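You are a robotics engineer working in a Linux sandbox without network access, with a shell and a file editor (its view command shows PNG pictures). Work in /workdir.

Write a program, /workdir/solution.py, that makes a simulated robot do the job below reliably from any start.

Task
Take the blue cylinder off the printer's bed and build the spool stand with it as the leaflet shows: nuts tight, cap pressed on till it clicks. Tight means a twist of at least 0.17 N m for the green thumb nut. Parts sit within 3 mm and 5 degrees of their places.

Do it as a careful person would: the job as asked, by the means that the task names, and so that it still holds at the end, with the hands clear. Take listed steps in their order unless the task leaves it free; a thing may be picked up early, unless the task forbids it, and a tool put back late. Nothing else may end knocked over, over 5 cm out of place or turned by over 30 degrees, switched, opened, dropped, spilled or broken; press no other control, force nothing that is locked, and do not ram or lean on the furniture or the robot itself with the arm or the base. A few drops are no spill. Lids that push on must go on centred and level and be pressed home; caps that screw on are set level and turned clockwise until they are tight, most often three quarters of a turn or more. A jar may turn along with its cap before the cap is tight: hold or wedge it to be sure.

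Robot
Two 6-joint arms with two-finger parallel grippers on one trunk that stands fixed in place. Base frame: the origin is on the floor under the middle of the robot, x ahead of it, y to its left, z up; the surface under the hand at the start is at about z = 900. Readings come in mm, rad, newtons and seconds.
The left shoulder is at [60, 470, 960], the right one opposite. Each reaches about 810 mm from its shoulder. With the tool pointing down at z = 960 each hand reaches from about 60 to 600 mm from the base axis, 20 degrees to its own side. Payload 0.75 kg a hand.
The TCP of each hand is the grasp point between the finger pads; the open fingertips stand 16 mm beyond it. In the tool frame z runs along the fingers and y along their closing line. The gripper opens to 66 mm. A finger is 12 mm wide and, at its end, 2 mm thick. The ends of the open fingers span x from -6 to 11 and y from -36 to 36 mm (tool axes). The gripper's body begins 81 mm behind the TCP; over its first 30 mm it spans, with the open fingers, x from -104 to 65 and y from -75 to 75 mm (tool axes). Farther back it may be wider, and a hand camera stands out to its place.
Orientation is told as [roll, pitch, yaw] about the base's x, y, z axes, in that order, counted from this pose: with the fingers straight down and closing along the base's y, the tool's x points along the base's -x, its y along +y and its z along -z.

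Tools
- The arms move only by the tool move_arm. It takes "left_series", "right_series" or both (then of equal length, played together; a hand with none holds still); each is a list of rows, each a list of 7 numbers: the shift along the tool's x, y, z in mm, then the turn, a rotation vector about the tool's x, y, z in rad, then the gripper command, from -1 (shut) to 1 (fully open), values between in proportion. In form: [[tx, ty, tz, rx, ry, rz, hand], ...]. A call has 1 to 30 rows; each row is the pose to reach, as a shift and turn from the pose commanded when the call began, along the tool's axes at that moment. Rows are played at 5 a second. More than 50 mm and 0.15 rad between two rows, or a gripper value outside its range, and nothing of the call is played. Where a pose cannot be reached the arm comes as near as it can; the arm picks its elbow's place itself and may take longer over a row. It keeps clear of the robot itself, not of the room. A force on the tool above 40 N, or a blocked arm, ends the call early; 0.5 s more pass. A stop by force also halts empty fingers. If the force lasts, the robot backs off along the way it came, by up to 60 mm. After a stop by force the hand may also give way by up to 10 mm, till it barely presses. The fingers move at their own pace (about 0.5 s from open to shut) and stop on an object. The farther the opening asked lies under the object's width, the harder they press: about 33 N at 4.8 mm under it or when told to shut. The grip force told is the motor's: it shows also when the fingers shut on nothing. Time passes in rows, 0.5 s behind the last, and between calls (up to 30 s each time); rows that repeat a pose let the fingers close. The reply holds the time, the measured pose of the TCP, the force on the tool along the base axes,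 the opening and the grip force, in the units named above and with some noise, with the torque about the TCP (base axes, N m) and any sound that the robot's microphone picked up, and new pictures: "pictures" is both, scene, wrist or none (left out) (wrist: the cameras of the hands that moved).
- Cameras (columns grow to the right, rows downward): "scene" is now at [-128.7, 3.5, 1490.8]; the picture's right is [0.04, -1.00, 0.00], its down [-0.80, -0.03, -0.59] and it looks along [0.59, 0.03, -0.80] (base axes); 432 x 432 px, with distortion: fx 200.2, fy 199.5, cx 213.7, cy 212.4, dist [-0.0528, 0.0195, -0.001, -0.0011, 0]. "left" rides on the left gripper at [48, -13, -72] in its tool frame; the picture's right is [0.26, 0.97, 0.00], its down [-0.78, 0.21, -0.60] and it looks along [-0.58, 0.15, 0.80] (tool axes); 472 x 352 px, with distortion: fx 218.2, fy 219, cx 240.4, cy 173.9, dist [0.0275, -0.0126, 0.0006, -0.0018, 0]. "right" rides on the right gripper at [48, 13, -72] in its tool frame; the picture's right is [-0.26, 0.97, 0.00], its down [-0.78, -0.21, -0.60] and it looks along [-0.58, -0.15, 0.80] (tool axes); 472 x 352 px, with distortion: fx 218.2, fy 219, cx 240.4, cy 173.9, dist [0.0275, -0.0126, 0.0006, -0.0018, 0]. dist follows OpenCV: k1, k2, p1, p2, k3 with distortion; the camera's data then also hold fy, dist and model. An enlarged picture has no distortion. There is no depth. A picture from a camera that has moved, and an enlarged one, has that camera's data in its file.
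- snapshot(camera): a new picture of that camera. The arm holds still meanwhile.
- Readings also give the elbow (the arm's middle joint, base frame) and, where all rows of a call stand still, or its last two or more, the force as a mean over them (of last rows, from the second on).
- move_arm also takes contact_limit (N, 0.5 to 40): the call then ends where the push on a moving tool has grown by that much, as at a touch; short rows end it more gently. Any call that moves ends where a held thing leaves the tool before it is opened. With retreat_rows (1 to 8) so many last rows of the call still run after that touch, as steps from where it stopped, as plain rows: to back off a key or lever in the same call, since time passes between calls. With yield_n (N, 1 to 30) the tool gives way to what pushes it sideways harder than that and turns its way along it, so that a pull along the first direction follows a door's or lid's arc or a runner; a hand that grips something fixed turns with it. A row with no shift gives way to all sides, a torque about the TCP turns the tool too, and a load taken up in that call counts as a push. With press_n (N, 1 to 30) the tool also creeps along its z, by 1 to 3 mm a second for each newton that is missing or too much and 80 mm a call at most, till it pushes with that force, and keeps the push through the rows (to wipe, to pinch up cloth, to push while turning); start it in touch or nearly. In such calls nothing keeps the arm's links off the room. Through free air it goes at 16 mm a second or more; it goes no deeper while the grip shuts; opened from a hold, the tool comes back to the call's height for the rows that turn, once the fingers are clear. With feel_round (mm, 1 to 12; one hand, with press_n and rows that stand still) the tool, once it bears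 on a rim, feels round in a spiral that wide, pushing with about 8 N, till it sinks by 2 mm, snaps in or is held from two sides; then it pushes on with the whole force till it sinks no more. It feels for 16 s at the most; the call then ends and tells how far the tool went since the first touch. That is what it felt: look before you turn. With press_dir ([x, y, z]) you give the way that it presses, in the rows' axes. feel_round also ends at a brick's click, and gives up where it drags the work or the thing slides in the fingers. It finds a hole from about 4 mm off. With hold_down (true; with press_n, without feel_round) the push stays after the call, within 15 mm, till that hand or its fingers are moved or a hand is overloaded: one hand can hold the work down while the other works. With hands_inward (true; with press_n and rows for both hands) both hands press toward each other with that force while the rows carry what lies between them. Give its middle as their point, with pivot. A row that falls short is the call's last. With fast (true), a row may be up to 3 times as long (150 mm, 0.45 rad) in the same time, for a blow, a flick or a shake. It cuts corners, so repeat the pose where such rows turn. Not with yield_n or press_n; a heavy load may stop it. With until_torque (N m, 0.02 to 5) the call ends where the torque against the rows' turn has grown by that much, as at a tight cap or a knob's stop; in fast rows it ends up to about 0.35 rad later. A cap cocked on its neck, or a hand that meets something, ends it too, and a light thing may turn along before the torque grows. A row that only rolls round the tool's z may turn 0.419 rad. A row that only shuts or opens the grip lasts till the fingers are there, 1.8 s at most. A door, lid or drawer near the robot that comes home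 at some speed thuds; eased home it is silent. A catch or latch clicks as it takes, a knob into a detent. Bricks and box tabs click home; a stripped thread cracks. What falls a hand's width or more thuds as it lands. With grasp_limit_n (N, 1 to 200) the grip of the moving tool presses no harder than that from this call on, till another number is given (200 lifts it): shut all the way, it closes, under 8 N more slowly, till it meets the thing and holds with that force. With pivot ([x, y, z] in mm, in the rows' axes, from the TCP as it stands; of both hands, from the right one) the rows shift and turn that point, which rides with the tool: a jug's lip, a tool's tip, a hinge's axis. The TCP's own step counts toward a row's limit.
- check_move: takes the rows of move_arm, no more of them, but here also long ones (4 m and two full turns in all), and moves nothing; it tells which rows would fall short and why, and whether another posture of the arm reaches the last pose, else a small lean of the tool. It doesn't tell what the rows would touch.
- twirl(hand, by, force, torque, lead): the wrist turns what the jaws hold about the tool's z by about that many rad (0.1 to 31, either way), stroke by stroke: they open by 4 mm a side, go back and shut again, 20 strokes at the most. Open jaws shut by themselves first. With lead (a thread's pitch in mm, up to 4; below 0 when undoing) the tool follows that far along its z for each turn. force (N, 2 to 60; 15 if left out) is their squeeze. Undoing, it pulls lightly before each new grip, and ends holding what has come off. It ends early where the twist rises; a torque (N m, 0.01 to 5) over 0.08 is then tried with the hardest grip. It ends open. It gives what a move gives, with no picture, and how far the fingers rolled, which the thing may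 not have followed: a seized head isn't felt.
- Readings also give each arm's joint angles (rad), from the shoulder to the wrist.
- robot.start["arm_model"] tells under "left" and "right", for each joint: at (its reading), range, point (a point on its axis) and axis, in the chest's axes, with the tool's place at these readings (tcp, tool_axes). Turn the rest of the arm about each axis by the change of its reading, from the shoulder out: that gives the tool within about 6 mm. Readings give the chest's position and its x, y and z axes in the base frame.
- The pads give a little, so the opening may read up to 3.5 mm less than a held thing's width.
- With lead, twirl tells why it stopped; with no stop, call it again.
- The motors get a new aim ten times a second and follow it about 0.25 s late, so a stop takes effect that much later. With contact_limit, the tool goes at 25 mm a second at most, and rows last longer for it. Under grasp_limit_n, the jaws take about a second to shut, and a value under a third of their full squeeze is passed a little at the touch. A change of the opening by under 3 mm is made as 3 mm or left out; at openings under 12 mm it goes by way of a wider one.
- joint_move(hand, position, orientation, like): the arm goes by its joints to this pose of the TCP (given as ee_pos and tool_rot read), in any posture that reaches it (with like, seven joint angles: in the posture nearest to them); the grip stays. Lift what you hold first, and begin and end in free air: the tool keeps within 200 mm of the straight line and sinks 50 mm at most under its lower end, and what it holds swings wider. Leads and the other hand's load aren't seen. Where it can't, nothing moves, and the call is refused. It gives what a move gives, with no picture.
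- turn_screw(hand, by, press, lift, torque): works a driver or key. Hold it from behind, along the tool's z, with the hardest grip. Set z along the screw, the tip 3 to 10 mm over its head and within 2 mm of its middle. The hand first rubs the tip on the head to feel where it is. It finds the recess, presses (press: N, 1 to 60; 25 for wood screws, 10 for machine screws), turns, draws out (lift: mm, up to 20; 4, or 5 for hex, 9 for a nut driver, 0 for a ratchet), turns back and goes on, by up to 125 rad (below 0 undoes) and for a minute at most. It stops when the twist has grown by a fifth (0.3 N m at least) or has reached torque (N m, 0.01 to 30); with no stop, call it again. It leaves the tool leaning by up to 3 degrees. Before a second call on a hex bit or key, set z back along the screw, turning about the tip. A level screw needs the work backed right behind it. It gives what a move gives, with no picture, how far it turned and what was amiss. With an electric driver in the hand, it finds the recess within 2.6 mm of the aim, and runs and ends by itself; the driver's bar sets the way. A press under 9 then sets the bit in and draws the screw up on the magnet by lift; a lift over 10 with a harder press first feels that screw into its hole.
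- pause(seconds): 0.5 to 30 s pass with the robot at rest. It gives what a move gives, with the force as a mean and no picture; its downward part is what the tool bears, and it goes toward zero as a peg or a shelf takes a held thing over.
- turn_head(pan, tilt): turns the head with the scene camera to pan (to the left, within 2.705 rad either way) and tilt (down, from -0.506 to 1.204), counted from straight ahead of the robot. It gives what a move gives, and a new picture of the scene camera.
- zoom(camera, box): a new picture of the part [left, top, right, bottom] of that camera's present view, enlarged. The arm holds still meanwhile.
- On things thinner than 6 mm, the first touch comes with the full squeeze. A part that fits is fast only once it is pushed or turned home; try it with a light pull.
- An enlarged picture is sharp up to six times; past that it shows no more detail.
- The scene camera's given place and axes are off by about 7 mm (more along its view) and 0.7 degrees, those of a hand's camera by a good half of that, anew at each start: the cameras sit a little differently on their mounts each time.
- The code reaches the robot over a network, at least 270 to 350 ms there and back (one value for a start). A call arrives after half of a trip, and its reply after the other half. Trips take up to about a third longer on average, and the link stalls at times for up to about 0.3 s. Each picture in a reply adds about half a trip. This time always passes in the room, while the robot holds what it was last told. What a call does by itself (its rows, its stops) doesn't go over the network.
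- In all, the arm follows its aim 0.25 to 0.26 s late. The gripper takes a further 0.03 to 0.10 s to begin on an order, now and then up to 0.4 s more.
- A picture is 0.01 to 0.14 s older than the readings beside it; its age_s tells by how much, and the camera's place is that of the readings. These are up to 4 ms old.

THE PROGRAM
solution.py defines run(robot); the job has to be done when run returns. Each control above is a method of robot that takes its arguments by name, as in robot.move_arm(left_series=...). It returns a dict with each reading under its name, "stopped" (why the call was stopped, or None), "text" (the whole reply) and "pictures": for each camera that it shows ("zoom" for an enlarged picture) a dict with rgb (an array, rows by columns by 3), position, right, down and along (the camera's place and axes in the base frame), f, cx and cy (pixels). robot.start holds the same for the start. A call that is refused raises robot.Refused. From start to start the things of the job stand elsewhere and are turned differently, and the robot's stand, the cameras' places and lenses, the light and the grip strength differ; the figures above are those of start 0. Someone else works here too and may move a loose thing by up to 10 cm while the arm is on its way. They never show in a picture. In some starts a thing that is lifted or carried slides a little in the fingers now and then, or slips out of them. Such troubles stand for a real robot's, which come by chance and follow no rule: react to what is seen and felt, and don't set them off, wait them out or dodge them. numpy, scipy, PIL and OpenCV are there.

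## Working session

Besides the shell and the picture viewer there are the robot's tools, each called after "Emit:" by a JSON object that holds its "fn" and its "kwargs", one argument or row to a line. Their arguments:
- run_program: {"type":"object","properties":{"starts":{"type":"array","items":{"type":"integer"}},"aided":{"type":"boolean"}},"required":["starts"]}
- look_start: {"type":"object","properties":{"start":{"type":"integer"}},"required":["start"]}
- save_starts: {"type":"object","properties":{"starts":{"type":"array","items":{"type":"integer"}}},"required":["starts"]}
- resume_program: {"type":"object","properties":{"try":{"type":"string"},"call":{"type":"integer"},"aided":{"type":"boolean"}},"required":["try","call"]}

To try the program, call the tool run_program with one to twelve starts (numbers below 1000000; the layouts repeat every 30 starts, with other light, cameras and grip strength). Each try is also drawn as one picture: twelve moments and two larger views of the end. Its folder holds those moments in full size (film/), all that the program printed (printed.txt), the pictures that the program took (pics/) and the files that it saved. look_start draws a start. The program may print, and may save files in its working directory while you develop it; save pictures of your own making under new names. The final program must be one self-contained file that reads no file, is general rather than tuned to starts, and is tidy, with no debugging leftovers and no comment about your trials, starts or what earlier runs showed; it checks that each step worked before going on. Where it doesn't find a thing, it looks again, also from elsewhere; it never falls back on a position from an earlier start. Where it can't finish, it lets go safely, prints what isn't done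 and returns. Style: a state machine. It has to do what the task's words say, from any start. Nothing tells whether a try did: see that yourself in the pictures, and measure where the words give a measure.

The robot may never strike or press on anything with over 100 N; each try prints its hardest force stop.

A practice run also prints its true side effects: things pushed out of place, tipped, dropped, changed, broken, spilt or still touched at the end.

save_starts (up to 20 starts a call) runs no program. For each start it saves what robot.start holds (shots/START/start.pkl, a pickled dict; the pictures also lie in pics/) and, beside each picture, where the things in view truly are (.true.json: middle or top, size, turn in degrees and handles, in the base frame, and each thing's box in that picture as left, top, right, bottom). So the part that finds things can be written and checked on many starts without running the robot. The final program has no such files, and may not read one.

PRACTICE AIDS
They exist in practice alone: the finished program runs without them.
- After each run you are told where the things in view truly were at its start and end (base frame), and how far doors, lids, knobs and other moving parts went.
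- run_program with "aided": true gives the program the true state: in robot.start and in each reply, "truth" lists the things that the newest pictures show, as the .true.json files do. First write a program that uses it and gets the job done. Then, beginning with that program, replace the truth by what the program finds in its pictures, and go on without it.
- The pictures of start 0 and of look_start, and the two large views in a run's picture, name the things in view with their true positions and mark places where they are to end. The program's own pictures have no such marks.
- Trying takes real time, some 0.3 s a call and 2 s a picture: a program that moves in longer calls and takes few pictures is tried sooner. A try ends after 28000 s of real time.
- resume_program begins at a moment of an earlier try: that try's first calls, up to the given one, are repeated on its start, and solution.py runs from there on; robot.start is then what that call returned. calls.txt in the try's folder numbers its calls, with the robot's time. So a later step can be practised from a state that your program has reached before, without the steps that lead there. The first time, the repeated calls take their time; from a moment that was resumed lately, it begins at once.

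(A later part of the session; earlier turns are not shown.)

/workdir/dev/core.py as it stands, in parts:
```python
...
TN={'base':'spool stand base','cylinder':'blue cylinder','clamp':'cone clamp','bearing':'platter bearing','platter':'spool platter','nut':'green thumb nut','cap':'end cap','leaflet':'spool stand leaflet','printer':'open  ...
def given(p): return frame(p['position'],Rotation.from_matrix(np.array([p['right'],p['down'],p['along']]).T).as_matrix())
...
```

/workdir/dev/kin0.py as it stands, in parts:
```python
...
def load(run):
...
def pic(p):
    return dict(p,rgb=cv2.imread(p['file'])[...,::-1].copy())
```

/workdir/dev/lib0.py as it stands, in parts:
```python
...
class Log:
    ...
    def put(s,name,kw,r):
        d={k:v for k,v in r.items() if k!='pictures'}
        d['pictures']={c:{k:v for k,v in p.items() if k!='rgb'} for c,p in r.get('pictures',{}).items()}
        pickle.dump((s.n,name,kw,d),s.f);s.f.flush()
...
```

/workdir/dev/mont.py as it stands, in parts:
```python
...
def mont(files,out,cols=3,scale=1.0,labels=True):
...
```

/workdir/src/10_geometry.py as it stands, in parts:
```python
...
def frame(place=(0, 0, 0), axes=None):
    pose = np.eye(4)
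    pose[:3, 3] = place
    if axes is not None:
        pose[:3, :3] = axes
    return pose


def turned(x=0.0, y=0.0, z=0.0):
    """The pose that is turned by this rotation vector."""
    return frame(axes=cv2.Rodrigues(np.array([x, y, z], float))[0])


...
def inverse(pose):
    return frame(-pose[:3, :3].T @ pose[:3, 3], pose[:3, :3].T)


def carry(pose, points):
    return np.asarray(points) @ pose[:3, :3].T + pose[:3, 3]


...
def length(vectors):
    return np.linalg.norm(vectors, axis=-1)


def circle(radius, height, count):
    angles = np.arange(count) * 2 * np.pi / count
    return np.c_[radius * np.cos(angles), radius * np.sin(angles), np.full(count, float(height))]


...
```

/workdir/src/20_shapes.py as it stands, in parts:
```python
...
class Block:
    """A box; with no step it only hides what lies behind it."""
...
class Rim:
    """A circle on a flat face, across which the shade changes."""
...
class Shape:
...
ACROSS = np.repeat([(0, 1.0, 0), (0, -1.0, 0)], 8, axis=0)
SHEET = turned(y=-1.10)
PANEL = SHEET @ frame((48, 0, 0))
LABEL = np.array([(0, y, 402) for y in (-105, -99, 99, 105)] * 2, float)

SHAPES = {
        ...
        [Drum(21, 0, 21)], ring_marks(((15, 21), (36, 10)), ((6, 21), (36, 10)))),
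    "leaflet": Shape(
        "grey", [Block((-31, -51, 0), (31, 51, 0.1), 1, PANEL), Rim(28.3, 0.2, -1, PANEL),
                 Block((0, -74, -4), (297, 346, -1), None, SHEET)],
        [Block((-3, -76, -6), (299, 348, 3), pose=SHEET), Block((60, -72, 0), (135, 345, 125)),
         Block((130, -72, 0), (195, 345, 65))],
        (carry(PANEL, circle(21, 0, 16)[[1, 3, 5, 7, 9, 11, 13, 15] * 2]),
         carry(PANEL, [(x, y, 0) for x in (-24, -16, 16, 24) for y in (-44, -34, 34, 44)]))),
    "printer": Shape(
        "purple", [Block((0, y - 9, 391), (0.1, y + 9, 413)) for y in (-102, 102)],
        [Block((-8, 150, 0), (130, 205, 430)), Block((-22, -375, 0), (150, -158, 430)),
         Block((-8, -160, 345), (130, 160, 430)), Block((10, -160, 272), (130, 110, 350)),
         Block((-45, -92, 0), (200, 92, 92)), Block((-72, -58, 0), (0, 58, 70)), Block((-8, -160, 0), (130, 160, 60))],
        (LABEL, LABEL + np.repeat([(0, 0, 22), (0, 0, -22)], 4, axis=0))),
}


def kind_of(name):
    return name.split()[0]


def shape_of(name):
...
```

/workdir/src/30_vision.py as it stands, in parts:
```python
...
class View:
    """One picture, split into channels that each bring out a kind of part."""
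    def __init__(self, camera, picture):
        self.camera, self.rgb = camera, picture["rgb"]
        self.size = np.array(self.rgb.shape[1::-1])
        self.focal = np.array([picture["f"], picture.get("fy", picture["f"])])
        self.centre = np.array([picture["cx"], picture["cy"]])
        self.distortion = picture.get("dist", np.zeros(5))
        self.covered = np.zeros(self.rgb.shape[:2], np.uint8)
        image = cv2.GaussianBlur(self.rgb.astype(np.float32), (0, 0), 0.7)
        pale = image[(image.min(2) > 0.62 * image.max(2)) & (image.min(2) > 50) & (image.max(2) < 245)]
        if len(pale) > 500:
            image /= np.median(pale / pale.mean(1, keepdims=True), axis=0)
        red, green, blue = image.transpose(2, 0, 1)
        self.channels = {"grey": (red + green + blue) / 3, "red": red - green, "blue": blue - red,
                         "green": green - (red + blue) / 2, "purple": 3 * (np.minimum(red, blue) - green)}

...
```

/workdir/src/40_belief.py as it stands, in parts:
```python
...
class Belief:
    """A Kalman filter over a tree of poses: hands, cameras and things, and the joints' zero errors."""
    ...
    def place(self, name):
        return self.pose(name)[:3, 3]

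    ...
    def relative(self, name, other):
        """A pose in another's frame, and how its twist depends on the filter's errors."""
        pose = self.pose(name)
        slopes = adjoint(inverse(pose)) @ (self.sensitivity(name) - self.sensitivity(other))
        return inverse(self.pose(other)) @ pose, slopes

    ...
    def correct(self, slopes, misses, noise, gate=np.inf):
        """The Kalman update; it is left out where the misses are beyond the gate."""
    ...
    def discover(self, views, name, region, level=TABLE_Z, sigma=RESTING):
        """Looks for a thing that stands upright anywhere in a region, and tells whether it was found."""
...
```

```bash
cd /workdir && cat dev/lib0.py dev/core.py dev/tsurvey.py dev/kin0.py dev/mont.py dev/layouts.py; tail -30 solution.py
```

```text
import numpy as np, cv2, pickle
from scipy.spatial.transform import Rotation as Rot
DOWN=np.diag([-1.,1.,-1.])
def rot_of(rpy): return Rot.from_euler('xyz',rpy).as_matrix()@DOWN
def rpy_of(R): return Rot.from_matrix(R@DOWN).as_euler('xyz')
def proj(p,P):
    d=np.atleast_2d(P)-p['position']
    x=d@p['right']/(d@p['along']);y=d@p['down']/(d@p['along'])
    if 'dist' in p:
        k1,k2,p1,p2,k3=p['dist'];r=x*x+y*y;g=1+k1*r+k2*r*r+k3*r**3
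        x,y=x*g+2*p1*x*y+p2*(r+2*x*x),y*g+p1*(r+2*y*y)+2*p2*x*y
    return np.stack([x*p['f']+p['cx'],y*p.get('fy',p['f'])+p['cy']],-1)
def zoom_at(robot,cam,p,P,half):
    u,v=proj(p,P)[0]
    h,w=p['rgb'].shape[:2]
    hy=half*h/w
    u=min(max(u,half),w-half);v=min(max(v,hy),h-hy)
    return robot.zoom(camera=cam,box=[int(u-half),int(v-hy),int(u+half),int(v+hy)])
SH={'left':np.array([60,470,960.]),'right':np.array([60,-470,960.])}
def tool_R(hand,P,lean,roll=0.):
    d=np.asarray(P,float)-SH[hand];h=np.arctan2(d[1],d[0])
    return Rot.from_euler('z',h).as_matrix()@Rot.from_euler('y',-lean).as_matrix()@DOWN@Rot.from_euler('z',roll).as_matrix()
class Log:
    def __init__(s,robot):
        s.r=robot;s.last=robot.start;s.start=robot.start;s.Refused=robot.Refused;s.f=open('log.pkl','wb');s.n=0;s.put('start',{},robot.start)
    def put(s,name,kw,r):
        d={k:v for k,v in r.items() if k!='pictures'}
        d['pictures']={c:{k:v for k,v in p.items() if k!='rgb'} for c,p in r.get('pictures',{}).items()}
        pickle.dump((s.n,name,kw,d),s.f);s.f.flush()
    def __getattr__(s,name):
        def f(**kw):
            s.n+=1
            r=getattr(s.r,name)(**kw);s.put(name,kw,r)
            if 'left_ee_pos' in r: s.last=r
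            return r
        return f
def pose(r,hand): return np.array(r[hand+'_ee_pos']),rot_of(r[hand+'_tool_rot'])
def goto(rb,hand,P,R,g,step=30,**kw):
    while True:
        p,R0=pose(rb.last,hand)
        t=R0.T@(np.asarray(P)-p);w=Rot.from_matrix(R0.T@R).as_rotvec()
        n=int(max(np.linalg.norm(t)/step,np.linalg.norm(w)/0.12))+1
        rows=[[*(t*i/n),*(w*i/n),g] for i in range(1,n+1)]
        r=rb.move_arm(**{hand+'_series':[[float(x) for x in q] for q in rows[:30]]},**kw)
        if n<=30 or r['stopped']: return r
def shift(rb,hand,d,g,n=1,hold=0,**kw):
    p,R0=pose(rb.last,hand);t=R0.T@np.asarray(d,float)
    return rb.move_arm(**{hand+'_series':[[*map(float,t*min(i,n)/n),0,0,0,g] for i in range(1,n+hold+1)]},**kw)
def brief(r,hand):
    return f"t{r['time_s']} p{r[hand+'_ee_pos']} r{r[hand+'_tool_rot']} F{r[hand+'_ft_force']} T{r[hand+'_wrist_torque']} o{r[hand+'_opening']} g{r[hand+'_gripper_force']} {r['stopped'] or ''}"
L1,L2,L3,BEND=305.85,300.0,199.71,0.196
def rx(a): c,s=np.cos(a),np.sin(a);return np.array([[1,0,0],[0,c,-s],[0,s,c]])
def ry(a): c,s=np.cos(a),np.sin(a);return np.array([[c,0,s],[0,1,0],[-s,0,c]])
def rz(a): c,s=np.cos(a),np.sin(a);return np.array([[c,-s,0],[s,c,0],[0,0,1]])
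def qread(r,hand):
    q=np.array(r[hand+'_joint angles'])[[0,1,3,4,5,6]]
    return q*([-1,1,1,-1,1,-1] if hand=='left' else 1)
def fk(hand,q):
    A=rz(q[0]);p=SH[hand]+A@ry(q[1]+BEND)[:,2]*L1
    A=A@ry(q[1]+q[2]);p=p+A[:,2]*L2
    A=A@rz(q[3])@ry(q[4])@rz(q[5])
    return p+A[:,2]*L3,A
def ik(hand,P,R):
    w=P-R[:,2]*L3-SH[hand];d=np.linalg.norm(w)
    c=(d*d-L1*L1-L2*L2)/(2*L1*L2)
    if c>1: return None
    e=np.arccos(c);q0=np.arctan2(w[1],w[0])
    q1=np.arccos(w[2]/d)-np.arctan2(L2*np.sin(e),L1+L2*c)-BEND;q2=e+BEND
    M=(rz(q0)@ry(q1+q2)).T@R
    return np.array([q0,q1,q2,np.arctan2(M[1,2],M[0,2]),np.arccos(np.clip(M[2,2],-1,1)),np.arctan2(M[2,1],-M[2,0])])
class Arm:
    def __init__(s,rb,hand): s.rb=rb;s.h=hand;s.g=1;s.P,s.R=pose(rb.last,hand)
    def jm(s,P,R):
        r=s.rb.joint_move(hand=s.h,position=[float(x) for x in P],orientation=[float(x) for x in rpy_of(R)]);s.P,s.R=np.array(P,float),R;return r
    def play(s,poses,**kw):
        rows=[[*map(float,s.R.T@(P-s.P)),*map(float,Rot.from_matrix(s.R.T@R).as_rotvec()),float(s.g)] for P,R in poses]
        s.P,s.R=poses[-1]
        r=s.rb.move_arm(**{s.h+'_series':rows},**kw)
        s.rb.put('cmd',dict(hand=s.h,P=s.P,R=s.R),{})
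        return r
    def go(s,P,R=None,step=30,hold=0,**kw):
        P=np.array(P,float);R=s.R if R is None else R
        w=Rot.from_matrix(s.R.T@R).as_rotvec()
        n=min(30-hold,int(max(np.linalg.norm(P-s.P)/step,np.linalg.norm(w)/0.12))+1)
        return s.play([(s.P+(P-s.P)*min(i,n)/n,s.R@Rot.from_rotvec(w*min(i,n)/n).as_matrix()) for i in range(1,n+hold+1)],**kw)
CAM={'left':np.array([48.2,-12.9,-72]),'right':np.array([48.2,12.9,-72])}
import glob,pickle,json,sys,time
for _f in sorted(glob.glob('/workdir/src/*.py')): exec(compile(open(_f).read(),_f,'exec'))
from kin0 import load,pic
from mont import mont
np.set_printoptions(precision=1,suppress=True,linewidth=200)
TN={'base':'spool stand base','cylinder':'blue cylinder','clamp':'cone clamp','bearing':'platter bearing','platter':'spool platter','nut':'green thumb nut','cap':'end cap','leaflet':'spool stand leaflet','printer':'open glue pot'}
def given(p): return frame(p['position'],Rotation.from_matrix(np.array([p['right'],p['down'],p['along']]).T).as_matrix())
def draw(b,v,names=None,sc=2):
    im=cv2.resize(v.rgb[...,::-1],None,fx=sc,fy=sc,interpolation=cv2.INTER_CUBIC)
    for n in names or b.things():
        o=Outline(v,shape_of(n),b.relative(n,v.camera)[0],b.others_in(v,n,b.place(n)))
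        for x,y in ((o.pixels+.5)*sc-.5).astype(int): im[y:y+2,x:x+2]=(255,255,0)
    return im
from core import *
ims=[]
for run in sorted(glob.glob('/workdir/runs/010_*')):
    s=int(run.split('start')[1]);tr=json.load(open(f'/workdir/shots/{s}/pics/000_scene.true.json'))['things']
    P=[pic(d['pictures']['zoom']) for n,name,kw,d in load(run) if name=='zoom'];V=[View('scene',p) for p in P]
    b=Belief();b.put('scene',None,given(P[0]),(5,5,8,.01,.01,.01));t0=time.time();out=[]
    for n in('leaflet','base','platter','clamp','bearing','cap','nut a','nut b','cylinder','printer'):
        if n=='leaflet': ok=b.discover([V[0],V[4]],n,((220,150),(450,650)))
        elif n=='cylinder': ok=b.discover([V[3]],n,((620,-600),(920,-50)),993,(8,8,1,.01,.01,.08))
        elif n=='printer': ok=b.discover([V[3]],n,((600,-600),(850,-50)))
        else: ok=b.discover(V[:3],n,((230,-580),(680,480)))
        e=[b.place(n)[:2]-t['centre'][:2] for t in tr if t['name']==TN[kind_of(n)]] if ok else []
        out.append(f"{n[:4]}{min(e,key=length).round().astype(int) if e else ok}")
    print(s,round(time.time()-t0),*out)
    if s in(0,17): ims+=[draw(b,V[k],sc=1.5) for k in(0,3)]
mont(ims,'/tmp/m.png',4,0.7)
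import sys;sys.path.insert(0,'/workdir/dev')
from lib0 import *
import glob,os
def load(run):
    run=glob.glob(f'/workdir/runs/{run:03d}_*')[0] if isinstance(run,int) else run
    L=[];f=open(run+'/log.pkl','rb')
    while True:
        try:L.append(pickle.load(f))
        except EOFError:break
    F={c:sorted(glob.glob(f'{run}/pics/*_{c}.png'),key=lambda x:int(x.split('/')[-1].split('_')[0])) for c in('scene','left','right','zoom')}
    for e in L:
        n,name,kw,d=e
        for c,p in d.get('pictures',{}).items(): p['file']=F[c].pop(0) if F[c] else None
    return L
def pic(p):
    return dict(p,rgb=cv2.imread(p['file'])[...,::-1].copy())
import sys,cv2,numpy as np
def mont(files,out,cols=3,scale=1.0,labels=True):
    ims=[cv2.imread(f) if isinstance(f,str) else f for f in files]
    ims=[cv2.resize(i,None,fx=scale,fy=scale,interpolation=cv2.INTER_CUBIC if scale>1 else cv2.INTER_AREA) for i in ims]
    h=max(i.shape[0] for i in ims);w=max(i.shape[1] for i in ims)
    rows=(len(ims)+cols-1)//cols
    M=np.zeros((rows*h,cols*w,3),np.uint8)
    for k,i in enumerate(ims):
        if labels and isinstance(files[k],str): cv2.putText(i,files[k].split('/')[-1][:-4],(2,12),0,0.4,(0,255,255),1)
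        M[k//cols*h:k//cols*h+i.shape[0],k%cols*w:k%cols*w+i.shape[1]]=i
    cv2.imwrite(out,M)
if __name__=='__main__':
    mont(sys.argv[3:],'/tmp/m.png',int(sys.argv[1]),float(sys.argv[2]))
import json,pickle,collections
D=collections.defaultdict(list)
for s in range(30):
    t=json.load(open(f'shots/{s}/pics/000_scene.true.json'))['things']
    for o in t: D[o['name']].append((s,o['centre'],o.get('size'),o.get('yaw'),o.get('tilt')))
for k,v in D.items():
    print(k)
    if k in('sponge','sanding block','foam glue dabber','open glue pot','spool stand leaflet'): v=v[:8]
    print('  '+'; '.join(f"{s}:{[int(x) for x in c]} {y and int(y)}" for s,c,sz,y,t in v), set(tuple(x[2] or ()) for x in v), set(x[4] for x in v))
for s in range(0,30,3):
    st=pickle.load(open(f'shots/{s}/start.pkl','rb'))
    print(s,st['left_ee_pos'],st['right_ee_pos'],st['chest position'],st['head pan, tilt'],st['pictures']['scene']['position'],st['pictures']['scene']['f'],st['pictures']['left']['f'],st['pictures']['right']['f'],st['pictures']['left']['rgb'].shape)
    c=(d*d-L1*L1-L2*L2)/(2*L1*L2)
    if c>1: return None
    e=np.arccos(c);q0=np.arctan2(w[1],w[0])
    q1=np.arccos(w[2]/d)-np.arctan2(L2*np.sin(e),L1+L2*c)-BEND;q2=e+BEND
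    M=(rz(q0)@ry(q1+q2)).T@R
    return np.array([q0,q1,q2,np.arctan2(M[1,2],M[0,2]),np.arccos(np.clip(M[2,2],-1,1)),np.arctan2(M[2,1],-M[2,0])])
class Arm:
    def __init__(s,rb,hand): s.rb=rb;s.h=hand;s.g=1;s.P,s.R=pose(rb.last,hand)
    def jm(s,P,R):
        r=s.rb.joint_move(hand=s.h,position=[float(x) for x in P],orientation=[float(x) for x in rpy_of(R)]);s.P,s.R=np.array(P,float),R;return r
    def play(s,poses,**kw):
        rows=[[*map(float,s.R.T@(P-s.P)),*map(float,Rot.from_matrix(s.R.T@R).as_rotvec()),float(s.g)] for P,R in poses]
        s.P,s.R=poses[-1]
        r=s.rb.move_arm(**{s.h+'_series':rows},**kw)
        s.rb.put('cmd',dict(hand=s.h,P=s.P,R=s.R),{})
        return r
    def go(s,P,R=None,step=30,hold=0,**kw):
        P=np.array(P,float);R=s.R if R is None else R
        w=Rot.from_matrix(s.R.T@R).as_rotvec()
        n=min(30-hold,int(max(np.linalg.norm(P-s.P)/step,np.linalg.norm(w)/0.12))+1)
        return s.play([(s.P+(P-s.P)*min(i,n)/n,s.R@Rot.from_rotvec(w*min(i,n)/n).as_matrix()) for i in range(1,n+hold+1)],**kw)
CAM={'left':np.array([48.2,-12.9,-72]),'right':np.array([48.2,12.9,-72])}
def run(robot):
    rb=Log(robot)
    A={h:Arm(rb,h) for h in SH}
    park={'left':[-60,230,1100],'right':[250,-620,1120]}
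    for h in SH: A[h].jm(park[h],tool_R(h,park[h],0))
    p=rb.turn_head(pan=0,tilt=0.7)['pictures']['scene']
    for P in ((430,280,920),(430,-50,900),(430,-380,900),(720,-320,1130),(330,450,980)):
        zoom_at(rb,'scene',p,P,216*p['f']/620)
```

```bash
cd /workdir && ls runs/010_start0 runs/010_start0/pics; python3 dev/mont.py 3 1 runs/010_start0/pics/*zoom*.png runs/010_start0/pics/*scene*.png 2>&1 | tail -3
```

```text
runs/010_start0:
calls.txt
film
film.png
log.pkl
pics
printed.txt
solution.py

runs/010_start0/pics:
000_left.json
000_left.png
000_right.json
000_right.png
000_scene.json
000_scene.png
003_scene.json
003_scene.png
004_zoom.json
004_zoom.png
005_zoom.json
005_zoom.png
006_zoom.json
006_zoom.png
007_zoom.json
007_zoom.png
008_zoom.json
008_zoom.png
```

View /tmp/m.png

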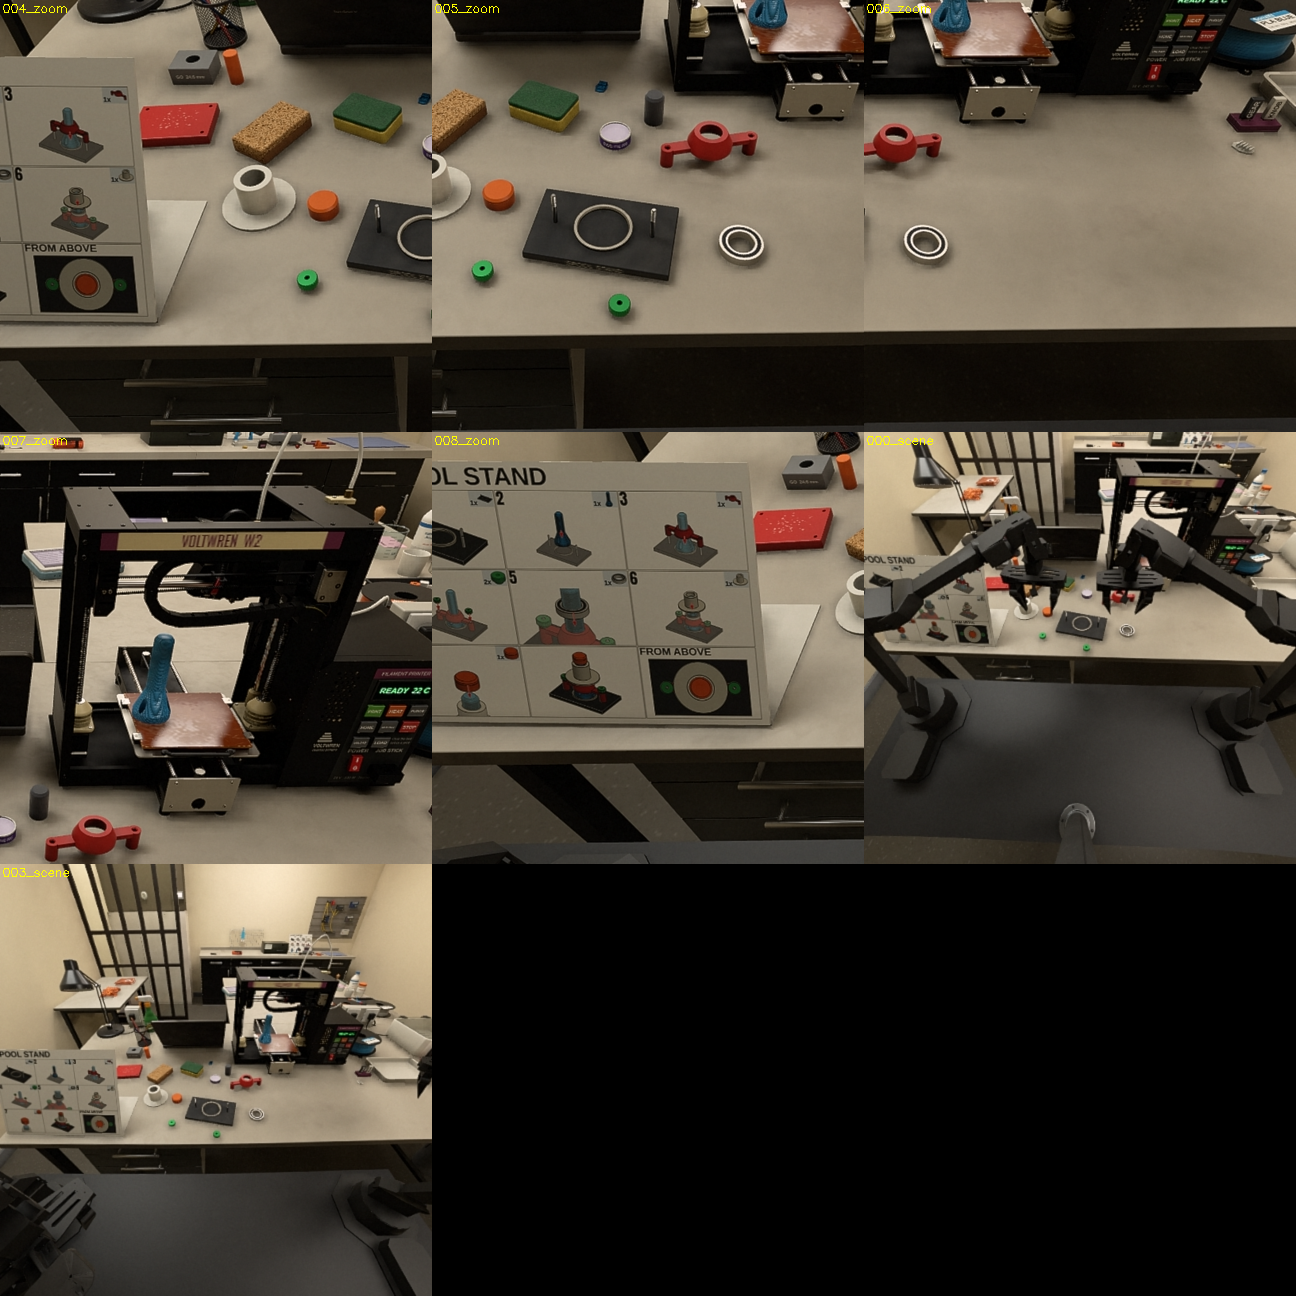

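```bash
cd /workdir/dev && cat > meas.py <<'E'
from core import *
def calibrated(s):
    run=f'/workdir/runs/010_start{s}'
    tr=json.load(open(f'/workdir/shots/{s}/pics/000_scene.true.json'))['things']
    P=[pic(d['pictures']['zoom']) for n,name,kw,d in load(run) if name=='zoom'];V=[View('scene',p) for p in P]
    b=Belief();b.put('scene',None,given(P[0]),(5,5,8,.01,.01,.01))
    for n in('base','platter','clamp','bearing','cap','nut a','nut b','cylinder'):
        if n=='cylinder': ok=b.discover([V[3]],n,((620,-600),(920,-50)),993,(8,8,1,.01,.01,.08))
        else: ok=b.discover(V[:3],n,((230,-580),(680,480)))
        e=min([np.array(t['centre'][:2])-b.place(n)[:2] for t in tr if t['name']==TN[kind_of(n)]],key=length)
        pose,sl=b.relative(n,None)
        b.correct((pose[:3,:3]@sl[:3])[:2],e,np.eye(2)*.25)
    return b,V,tr
def ray(b,v,px):
    c=b.pose('scene');d=c[:3,:3]@np.r_[(np.array(px)-v.centre)/v.focal,1];return c[:3,3],d/length(d)
def hit(b,v,px,p0,n):
    o,d=ray(b,v,px);return o+d*((np.array(p0)-o)@n)/(d@n)
if __name__=='__main__':
    ims=[]
    for s in (0,16,21):
        b,V,tr=calibrated(s)
        print(s,b.place('scene'),[ (t['name'],t['centre'],t.get('size'),t.get('yaw')) for t in tr if 'leaflet' in t['name'] or 'print' in t['name'] or 'glue pot' in t['name']])
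        ims+=[V[4].rgb[...,::-1],V[3].rgb[...,::-1]]
    mont(ims[::2]+ims[1::2],'/tmp/m.png',3,1)
E
python3 meas.py
```

```text
0 [-111.2   -4.7 1510.9] [('open glue pot', [570.0, -15.0, 909.0], [46.0, 46.0, 18.0], -90.0), ('spool stand leaflet', [378.0, 520.0, 1033.0], [420.0, 193.0, 265.0], -91.0)]
16 [-119.2   -1.5 1502.9] [('spool stand leaflet', [400.0, 370.0, 1033.0], [420.0, 193.0, 265.0], -90.0), ('open glue pot', [570.0, -165.0, 909.0], [46.0, 46.0, 18.0], -90.0)]
21 [-108.5   -2.5 1505.9] [('open glue pot', [620.0, -15.0, 909.0], [46.0, 46.0, 18.0], -90.0), ('spool stand leaflet', [453.0, 495.0, 1033.0], [420.0, 193.0, 265.0], -92.0)]
```

View /tmp/m.png

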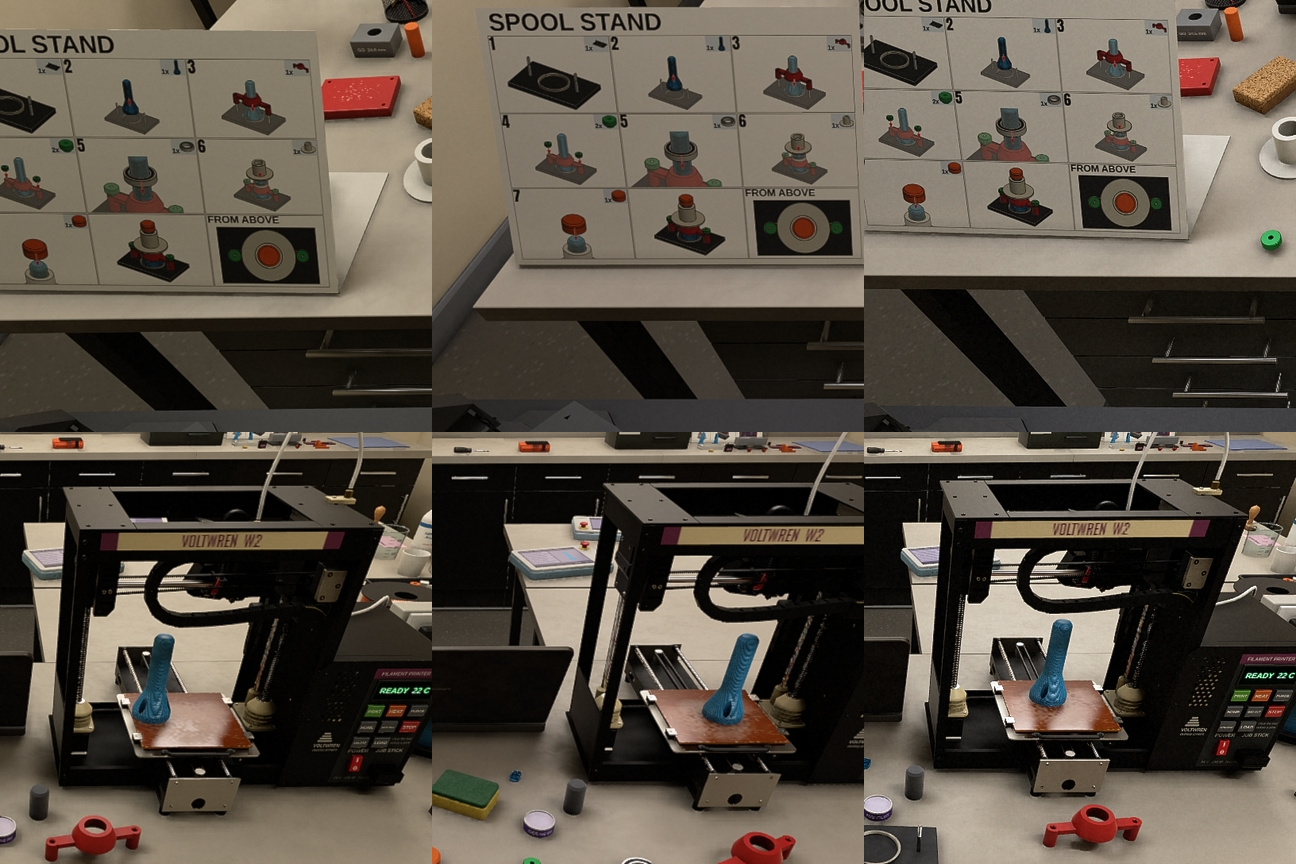

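```bash
cd /workdir/dev && cat > meas2.py <<'E'
from meas import *
for s,tr_,br,foot,panel,disc,lab,end in ((0,(316,31),(339,291),(388,173),[(217,227),(314,227),(324,282),(218,282)],(268,255),[(101,101),(116,101),(327,101),(344,101),(99,118),(341,117)],[(160,347),(238,347),(162,378),(236,378)]),
   (21,(311,-5),(324,237),(367,136),[(213,175),(302,177),(311,230),(217,228)],(260,202),[(112,89),(127,89),(327,89),(344,89),(110,105),(340,105)],[(167,331),(241,331),(168,361),(238,361)])):
    b,V,tr=calibrated(s)
    t=[t for t in tr if 'leaflet' in t['name']][0]
    L=frame((*t['centre'][:2],900))@turned(z=np.radians(t['yaw']+90))@frame((-96.5,-210,0))
    loc=lambda p:carry(inverse(L),p)
    print(s,'bottom right',loc(hit(b,V[4],br,(0,0,903),UP)),'foot',loc(hit(b,V[4],foot,(0,0,903),UP)))
    top=hit(b,V[4],tr_,(0,0,1165),UP);print(' top',loc(top))
    if s==0: a=loc(top)-(0,0,3);a[1]=0;a/=length(a)
    n=L[:3,:3]@np.cross(a,(0,1,0))
    for p in panel+[disc]:
        q=loc(hit(b,V[4],p,carry(L,(0,0,3)),n));print('  panel',q,round((q-(0,0,3))@a,1))
    print(' angle',np.arctan2(a[2],a[0]))
    g=np.array([t for t in tr if 'glue pot' in t['name']][0]['centre'])-(570,-15,909)
    print(' label',*[hit(b,V[3],p,g+(685,0,0),np.array([1.,0,0]))-g for p in lab])
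    print(' end',*[hit(b,V[3],p,g+(615,0,0),np.array([1.,0,0]))-g for p in end])
    if s==0:
        print(' bed',*[hit(b,V[3],p,(0,0,993),UP)-g for p in((122,261),(221,260),(143,316),(249,315))])
        print(' floor',*[hit(b,V[3],p,(0,0,900),UP)-g for p in((60,353),(160,353),(380,354))])
        ims=[cv2.resize(V[4].rgb[200:310,195:350,::-1],None,fx=4,fy=4,interpolation=cv2.INTER_CUBIC),cv2.resize(V[3].rgb[240:400,100:280,::-1],None,fx=3,fy=3,interpolation=cv2.INTER_CUBIC)]
mont(ims,'/tmp/m.png',2,1)
E
python3 meas2.py
```

```text
0 bottom right [1.6 0.9 3. ] foot [189.4  -0.7   3. ]
 top [148.5  -2.  265. ]
  panel [ 39.3 132.5  72.4] 79.7
  panel [39.5 21.6 72.8] 80.2
  panel [ 6.3 16.6 14.1] 12.8
  panel [  6.  140.   13.5] 12.1
  panel [22.6 78.  42.9] 45.9
 angle 1.0552548619877262
 label [ 685.  -141.4 1296.2] [ 685.  -160.  1296.1] [ 685.  -422.8 1294.4] [ 685.  -444.1 1294.3] [ 685.  -141.1 1276.2] [ 685.  -447.4 1275.4]
 end [ 615.  -256.7  968. ] [ 615.  -374.9  966.8] [ 615.  -270.4  907.2] [ 615.  -387.5  905.9]
 bed [ 834.5 -233.   993. ] [ 835.2 -407.5  993. ] [ 661.5 -236.2  993. ] [ 661.8 -399.8  993. ]
 floor [ 691.7 -117.2  900. ] [ 689.3 -284.6  900. ] [ 681.2 -650.4  900. ]
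21 bottom right [5.3 1.  3. ] foot [191.8  -1.5   3. ]
 top [147.8  -3.3 265. ]
  panel [ 40.1 133.5  73.7] 81.3
  panel [40.4 21.8 74.2] 81.9
  panel [ 6.6 14.9 14.6] 13.4
  panel [  6.  134.9  13.5] 12.1
  panel [23.7 77.  44.8] 48.1
 angle 1.0552548619877262
 label [ 685.  -141.4 1296.4] [ 685.  -160.9 1296.3] [ 685.  -419.5 1294.7] [ 685.  -441.4 1294.5] [ 685. -141. 1277.] [ 685.  -443.3 1275.1]
 end [ 615.  -257.   962.6] [ 615.  -372.7  962.5] [ 615.  -269.1  902.9] [ 615.  -383.1  902.8]
```

View /tmp/m.png

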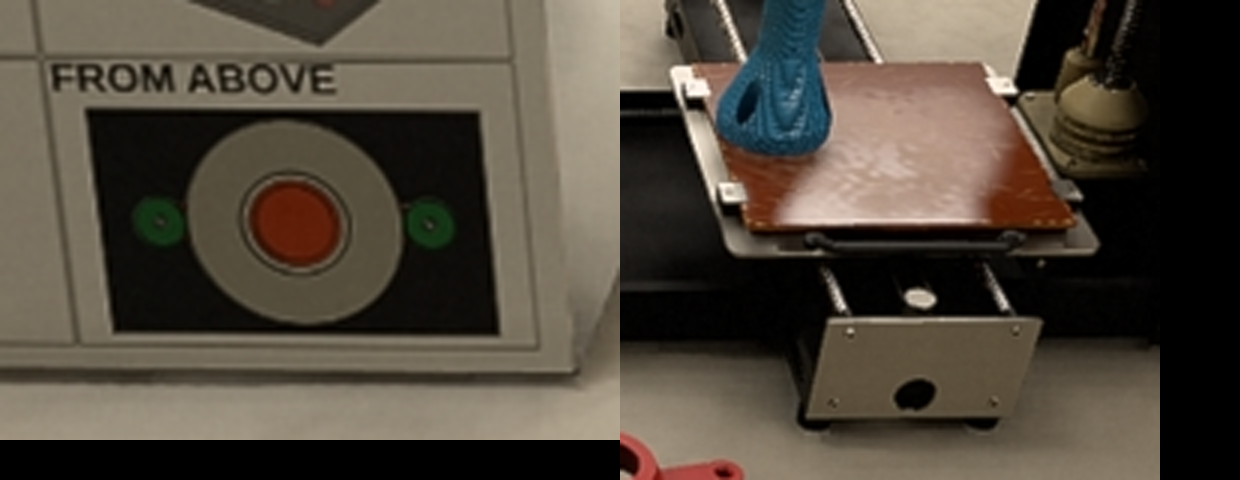

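```bash
cd /workdir && python3 - <<'E'
import re
p='src/20_shapes.py';s=open(p).read()
s=s.replace('''SHEET = turned(y=-1.10)
PANEL = SHEET @ frame((48, 0, 0))
LABEL = np.array([(0, y, 402) for y in (-105, -99, 99, 105)] * 2, float)
''','''SHEET = frame((0, 0, 3)) @ turned(y=-1.06)
PANEL = SHEET @ frame((46.5, 0, 0))
LABEL = np.array([(0, y, 386) for y in (-125, -110, -90, 90, 110, 125)], float)
''')
i=s.index('    "leaflet": Shape(');j=s.index('}\n\n\ndef kind_of')
s=s[:i]+'''    "leaflet": Shape(
        "grey", [Block((-34.3, -56, 0), (34.3, 56, 0.1), 1, PANEL), Rim(31.1, 0.2, -1, PANEL),
                 Block((0, -78, -4), (299, 342, -1), None, SHEET)],
        [Block((-3, -79, -6), (302, 343, 2), pose=SHEET), Block((0, -79, 0), (193, 343, 4))],
        (carry(PANEL, circle(23, 0, 16)[[1, 3, 5, 7, 9, 11, 13, 15] * 2]),
         carry(PANEL, [(x, y, 0) for x in (-27, -18, 18, 27) for y in (-48, -38, 38, 48)]))),
    "printer": Shape(
        "grey", [Block((0, -130.5, 376), (0.1, 130.5, 396))],
        [Block((-6, 125, 0), (130, 180, 430)), Block((-22, -400, 0), (150, -187, 430)),
         Block((-6, -190, 345), (130, 130, 430)), Block((10, -190, 272), (130, 80, 350)),
         Block((-45, -122, 0), (160, 62, 92)), Block((-73, -92, 0), (0, 33, 68)), Block((-6, -190, 0), (130, 130, 60))],
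        (np.vstack([LABEL, LABEL, LABEL[[0, 5] * 3]]),
         np.vstack([LABEL + 16 * UP, LABEL - 16 * UP, LABEL[[0, 5] * 3] * (1, 1.1, 1)]))),
'''+s[j:]
open(p,'w').write(s)
p='src/30_vision.py';s=open(p).read()
s=s.replace('''"green": green - (red + blue) / 2, "purple": 3 * (np.minimum(red, blue) - green)}''','''"green": green - (red + blue) / 2}''')
open(p,'w').write(s)
E
cd dev && python3 tsurvey.py; cat > reach.py <<'E'
from core import *
for s in range(30):
    tr=json.load(open(f'/workdir/shots/{s}/pics/000_scene.true.json'))['things']
    g=lambda n:[t for t in tr if t['name']==TN[n]]
    if not g('base'): print(s,'no base');continue
    B=g('base')[0];c=np.array(B['centre'][:2]);a=np.radians(B['yaw']);u=np.array([np.cos(a),np.sin(a)])*62
    d=lambda p:[int(length(p-SHOULDER[h][:2])) for h in SIDES]
    G=np.stack(np.meshgrid(np.arange(-200,200,2),np.arange(-200,200,2)),-1).reshape(-1,2)
    ok=np.all([np.min([length(c+k*u+G-SHOULDER[h][:2]) for h in SIDES],0)<555 for k in(-1,1)],0)
    m=G[ok][length(G[ok]).argmin()]
    print(s,c.astype(int),int(B['yaw']),d(c),d(c+u),d(c-u),'move',m,int(length(m)),'|',*[f"{n[:3]}{d(np.array(t['centre'][:2]))}" for n in('clamp','nut','bearing','platter','cap') for t in g(n)])
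E
python3 reach.py | sed 's/, /,/g'
```

```text
0 7 leaf[-100 -127] base[0 7] plat[-4  8] clam[-1  8] bear[-1  6] cap[-3  8] nut [-4  7] nut [-2  6] cyli[4 9] prin[ 116 -269]
12 7 leafTrue base[-2 -3] plat[-2 -4] clam[-2 -3] bear[-3 -4] cap[-3 -5] nut [-3 -5] nut [-4 -5] cyli[ 0 -6] prin[ 111 -281]
16 6 leaf[ -86 -137] base[ 9 -1] plat[8 0] clam[ 7 -4] bear[ 6 -3] cap[ 9 -2] nut [ 9 -3] nut [ 7 -5] cyli[11 -7] prin[ 124 -262]
17 6 leaf[ -68 -150] base[ 6 -8] plat[ 9 -8] clam[  2 -10] bear[ 5 -6] cap[10 -6] nut [ 8 -5] nut [ 7 -5] cyli[  2 -15] prin[ 115 -289]
20 6 leafTrue base[ 5 -3] plat[ 3 -2] clam[ 5 -2] bear[ 3 -2] cap[2 1] nut [ 3 -3] nut [ 2 -1] cyli[ 8 -3] prin[ 120 -278]
21 6 leaf[ -96 -138] base[-3 -8] plat[-2 -7] clam[-6 -9] bear[-7 -6] cap[-5 -5] nut [-6 -6] nut [-4 -3] cyli[ -3 -12] prin[ 110 -287]
25 7 leaf[-113 -133] base[-15   1] plat[-15   2] clam[-15   0] bear[-15   1] cap[-14   1] nut [-15   0] nut [-15   2] cyli[-11   0] prin[ 101 -277]
3 6 leaf[ -93 -139] base[ 1 -4] plat[ 2 -4] clam[-1 -5] bear[-1 -4] cap[ 3 -4] nut [ 1 -4] nut [ 1 -3] cyli[ 2 -6] prin[ 113 -283]
0 [388   3] -102 [570,575] [614,518] [530,633] move [0 0] 0 | cla[777,569] nut[421,672] nut[532,505] bea[708,430] pla[468,810] cap[510,727]
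1 [424  57] -88 [550,640] [599,591] [504,691] move [-22 -30] 37 | cla[838,521] nut[452,589] nut[363,711] bea[636,444] pla[442,832] cap[356,782]
2 [415 -80] -90 [654,527] [707,483] [603,574] move [-12 -16] 20 | cla[931,390] nut[804,527] nut[651,417] bea[752,365] pla[493,679] cap[515,526]
3 [ 416 -120] 92 [689,499] [635,543] [743,459] move [0 0] 0 | cla[983,482] nut[831,516] nut[624,442] bea[795,350] pla[492,681] cap[538,769]
4 [408  84] -92 [519,654] [565,601] [477,708] move [-8  8] 11 | cla[759,488] nut[585,487] nut[542,761] bea[511,538] pla[454,830] cap[327,787]
5 [412 -16] -93 [600,574] [649,524] [553,626] move [0 0] 0 | cla[829,485] nut[603,697] nut[748,326] bea[690,408] pla[496,751] cap[520,543]
6 [ 397 -124] -80 [682,482] [741,449] [624,521] move [0 0] 0 | cla[959,484] nut[471,591] nut[691,646] bea[834,328] pla[535,703] cap[430,696]
7 [465  20] -90 [605,635] [652,589] [560,684] move [-30 -20] 36 | cla[742,525] nut[829,450] nut[650,470] bea[942,450] pla[506,778] cap[380,775]
8 [445  70] -88 [555,663] [602,615] [510,713] move [-34  34] 48 | cla[785,480] nut[473,627] nut[707,633] bea[636,436] pla[448,798] cap[324,792]
9 [396  13] -85 [567,588] [621,542] [515,637] move [0 0] 0 | cla[800,487] nut[676,485] nut[595,449] bea[707,394] pla[443,739] cap[372,695]
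10 [440  25] -95 [585,624] [630,572] [543,677] move [-12 -14] 18 | cla[872,447] nut[374,699] nut[735,585] bea[703,376] pla[467,791] cap[434,622]
11 [415  70] -90 [534,646] [582,595] [490,698] move [-20  20] 28 | cla[833,534] nut[658,460] nut[581,740] bea[337,762] pla[422,827] cap[614,688]
12 [422 -20] 1 [609,577] [647,619] [575,539] move [-46 -46] 65 | cla[858,448] nut[513,669] nut[793,352] bea[698,432] pla[465,777] cap[465,618]
13 [407  44] -90 [549,620] [598,569] [502,672] move [-10 -12] 15 | cla[796,439] nut[578,725] nut[661,510] bea[536,509] pla[423,797] cap[396,673]
14 [399 -38] 102 [610,549] [553,590] [668,511] move [0 0] 0 | cla[897,423] nut[567,482] nut[782,501] bea[761,428] pla[483,719] cap[396,665]
15 [427 -41] -89 [629,564] [681,519] [579,612] move [-14  20] 24 | cla[850,470] nut[785,345] nut[634,704] bea[731,401] pla[504,748] cap[466,591]
16 [ 368 -139] -91 [682,452] [737,408] [628,499] move [0 0] 0 | cla[1012,421] nut[742,532] nut[852,296] bea[863,444] pla[487,618] cap[633,642]
17 [510  60] -85 [608,695] [655,653] [564,740] move [-76 -64] 99 | cla[843,551] nut[665,439] nut[433,725] bea[534,581] pla[494,843] cap[378,834]
18 [454 -40] 77 [644,583] [607,637] [685,530] move [-38  36] 52 | cla[881,418] nut[406,696] nut[525,570] bea[747,401] pla[520,736] cap[448,639]
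19 [422  42] 106 [560,627] [504,667] [617,590] move [-24 -26] 35 | cla[802,553] nut[337,718] nut[439,631] bea[725,423] pla[474,793] cap[575,476]
20 [397 143] -80 [469,699] [521,652] [420,748] move [0 0] 0 | cla[735,586] nut[468,561] nut[624,461] bea[575,535] pla[358,887] cap[278,830]
21 [520 -11] 87 [665,649] [624,697] [709,605] move [-84  14] 85 | cla[941,514] nut[674,476] nut[406,711] bea[802,377] pla[531,787] cap[539,556]
22 [436  44] -68 [568,636] [627,606] [510,671] move [-28 -44] 52 | cla[864,503] nut[375,860] nut[725,553] bea[667,482] pla[472,792] cap[335,752]
23 [408  35] 69 [557,613] [528,673] [590,553] move [0 0] 0 | cla[871,487] nut[363,695] nut[662,441] bea[711,518] pla[440,783] cap[601,741]
24 [480  28] -96 [609,651] [651,601] [571,703] move [-46 -22] 50 | cla[788,551] nut[631,481] nut[467,652] bea[878,449] pla[519,833] cap[441,769]
25 [ 426 -109] -93 [684,514] [736,470] [635,561] move [-4 -6] 7 | cla[969,443] nut[478,679] nut[806,360] bea[872,541] pla[577,746] cap[751,609]
26 [446 -10] -82 [615,600] [669,560] [563,643] move [-12   2] 12 | cla[886,516] nut[455,676] nut[730,389] bea[561,494] pla[424,830] cap[359,745]
27 [490 112] -94 [559,723] [597,672] [525,776] move [-32  30] 43 | cla[739,598] nut[446,726] nut[824,496] bea[544,573] pla[473,876] cap[369,801]
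28 [426  67] 102 [544,649] [491,694] [598,608] move [-28  34] 44 | cla[831,504] nut[365,740] nut[663,471] bea[440,599] pla[451,812] cap[686,521]
29 [434  31] 102 [576,625] [523,667] [631,586] move [-20 -24] 31 | cla[773,577] nut[496,570] nut[373,789] bea[617,439] pla[477,795] cap[417,705]
```

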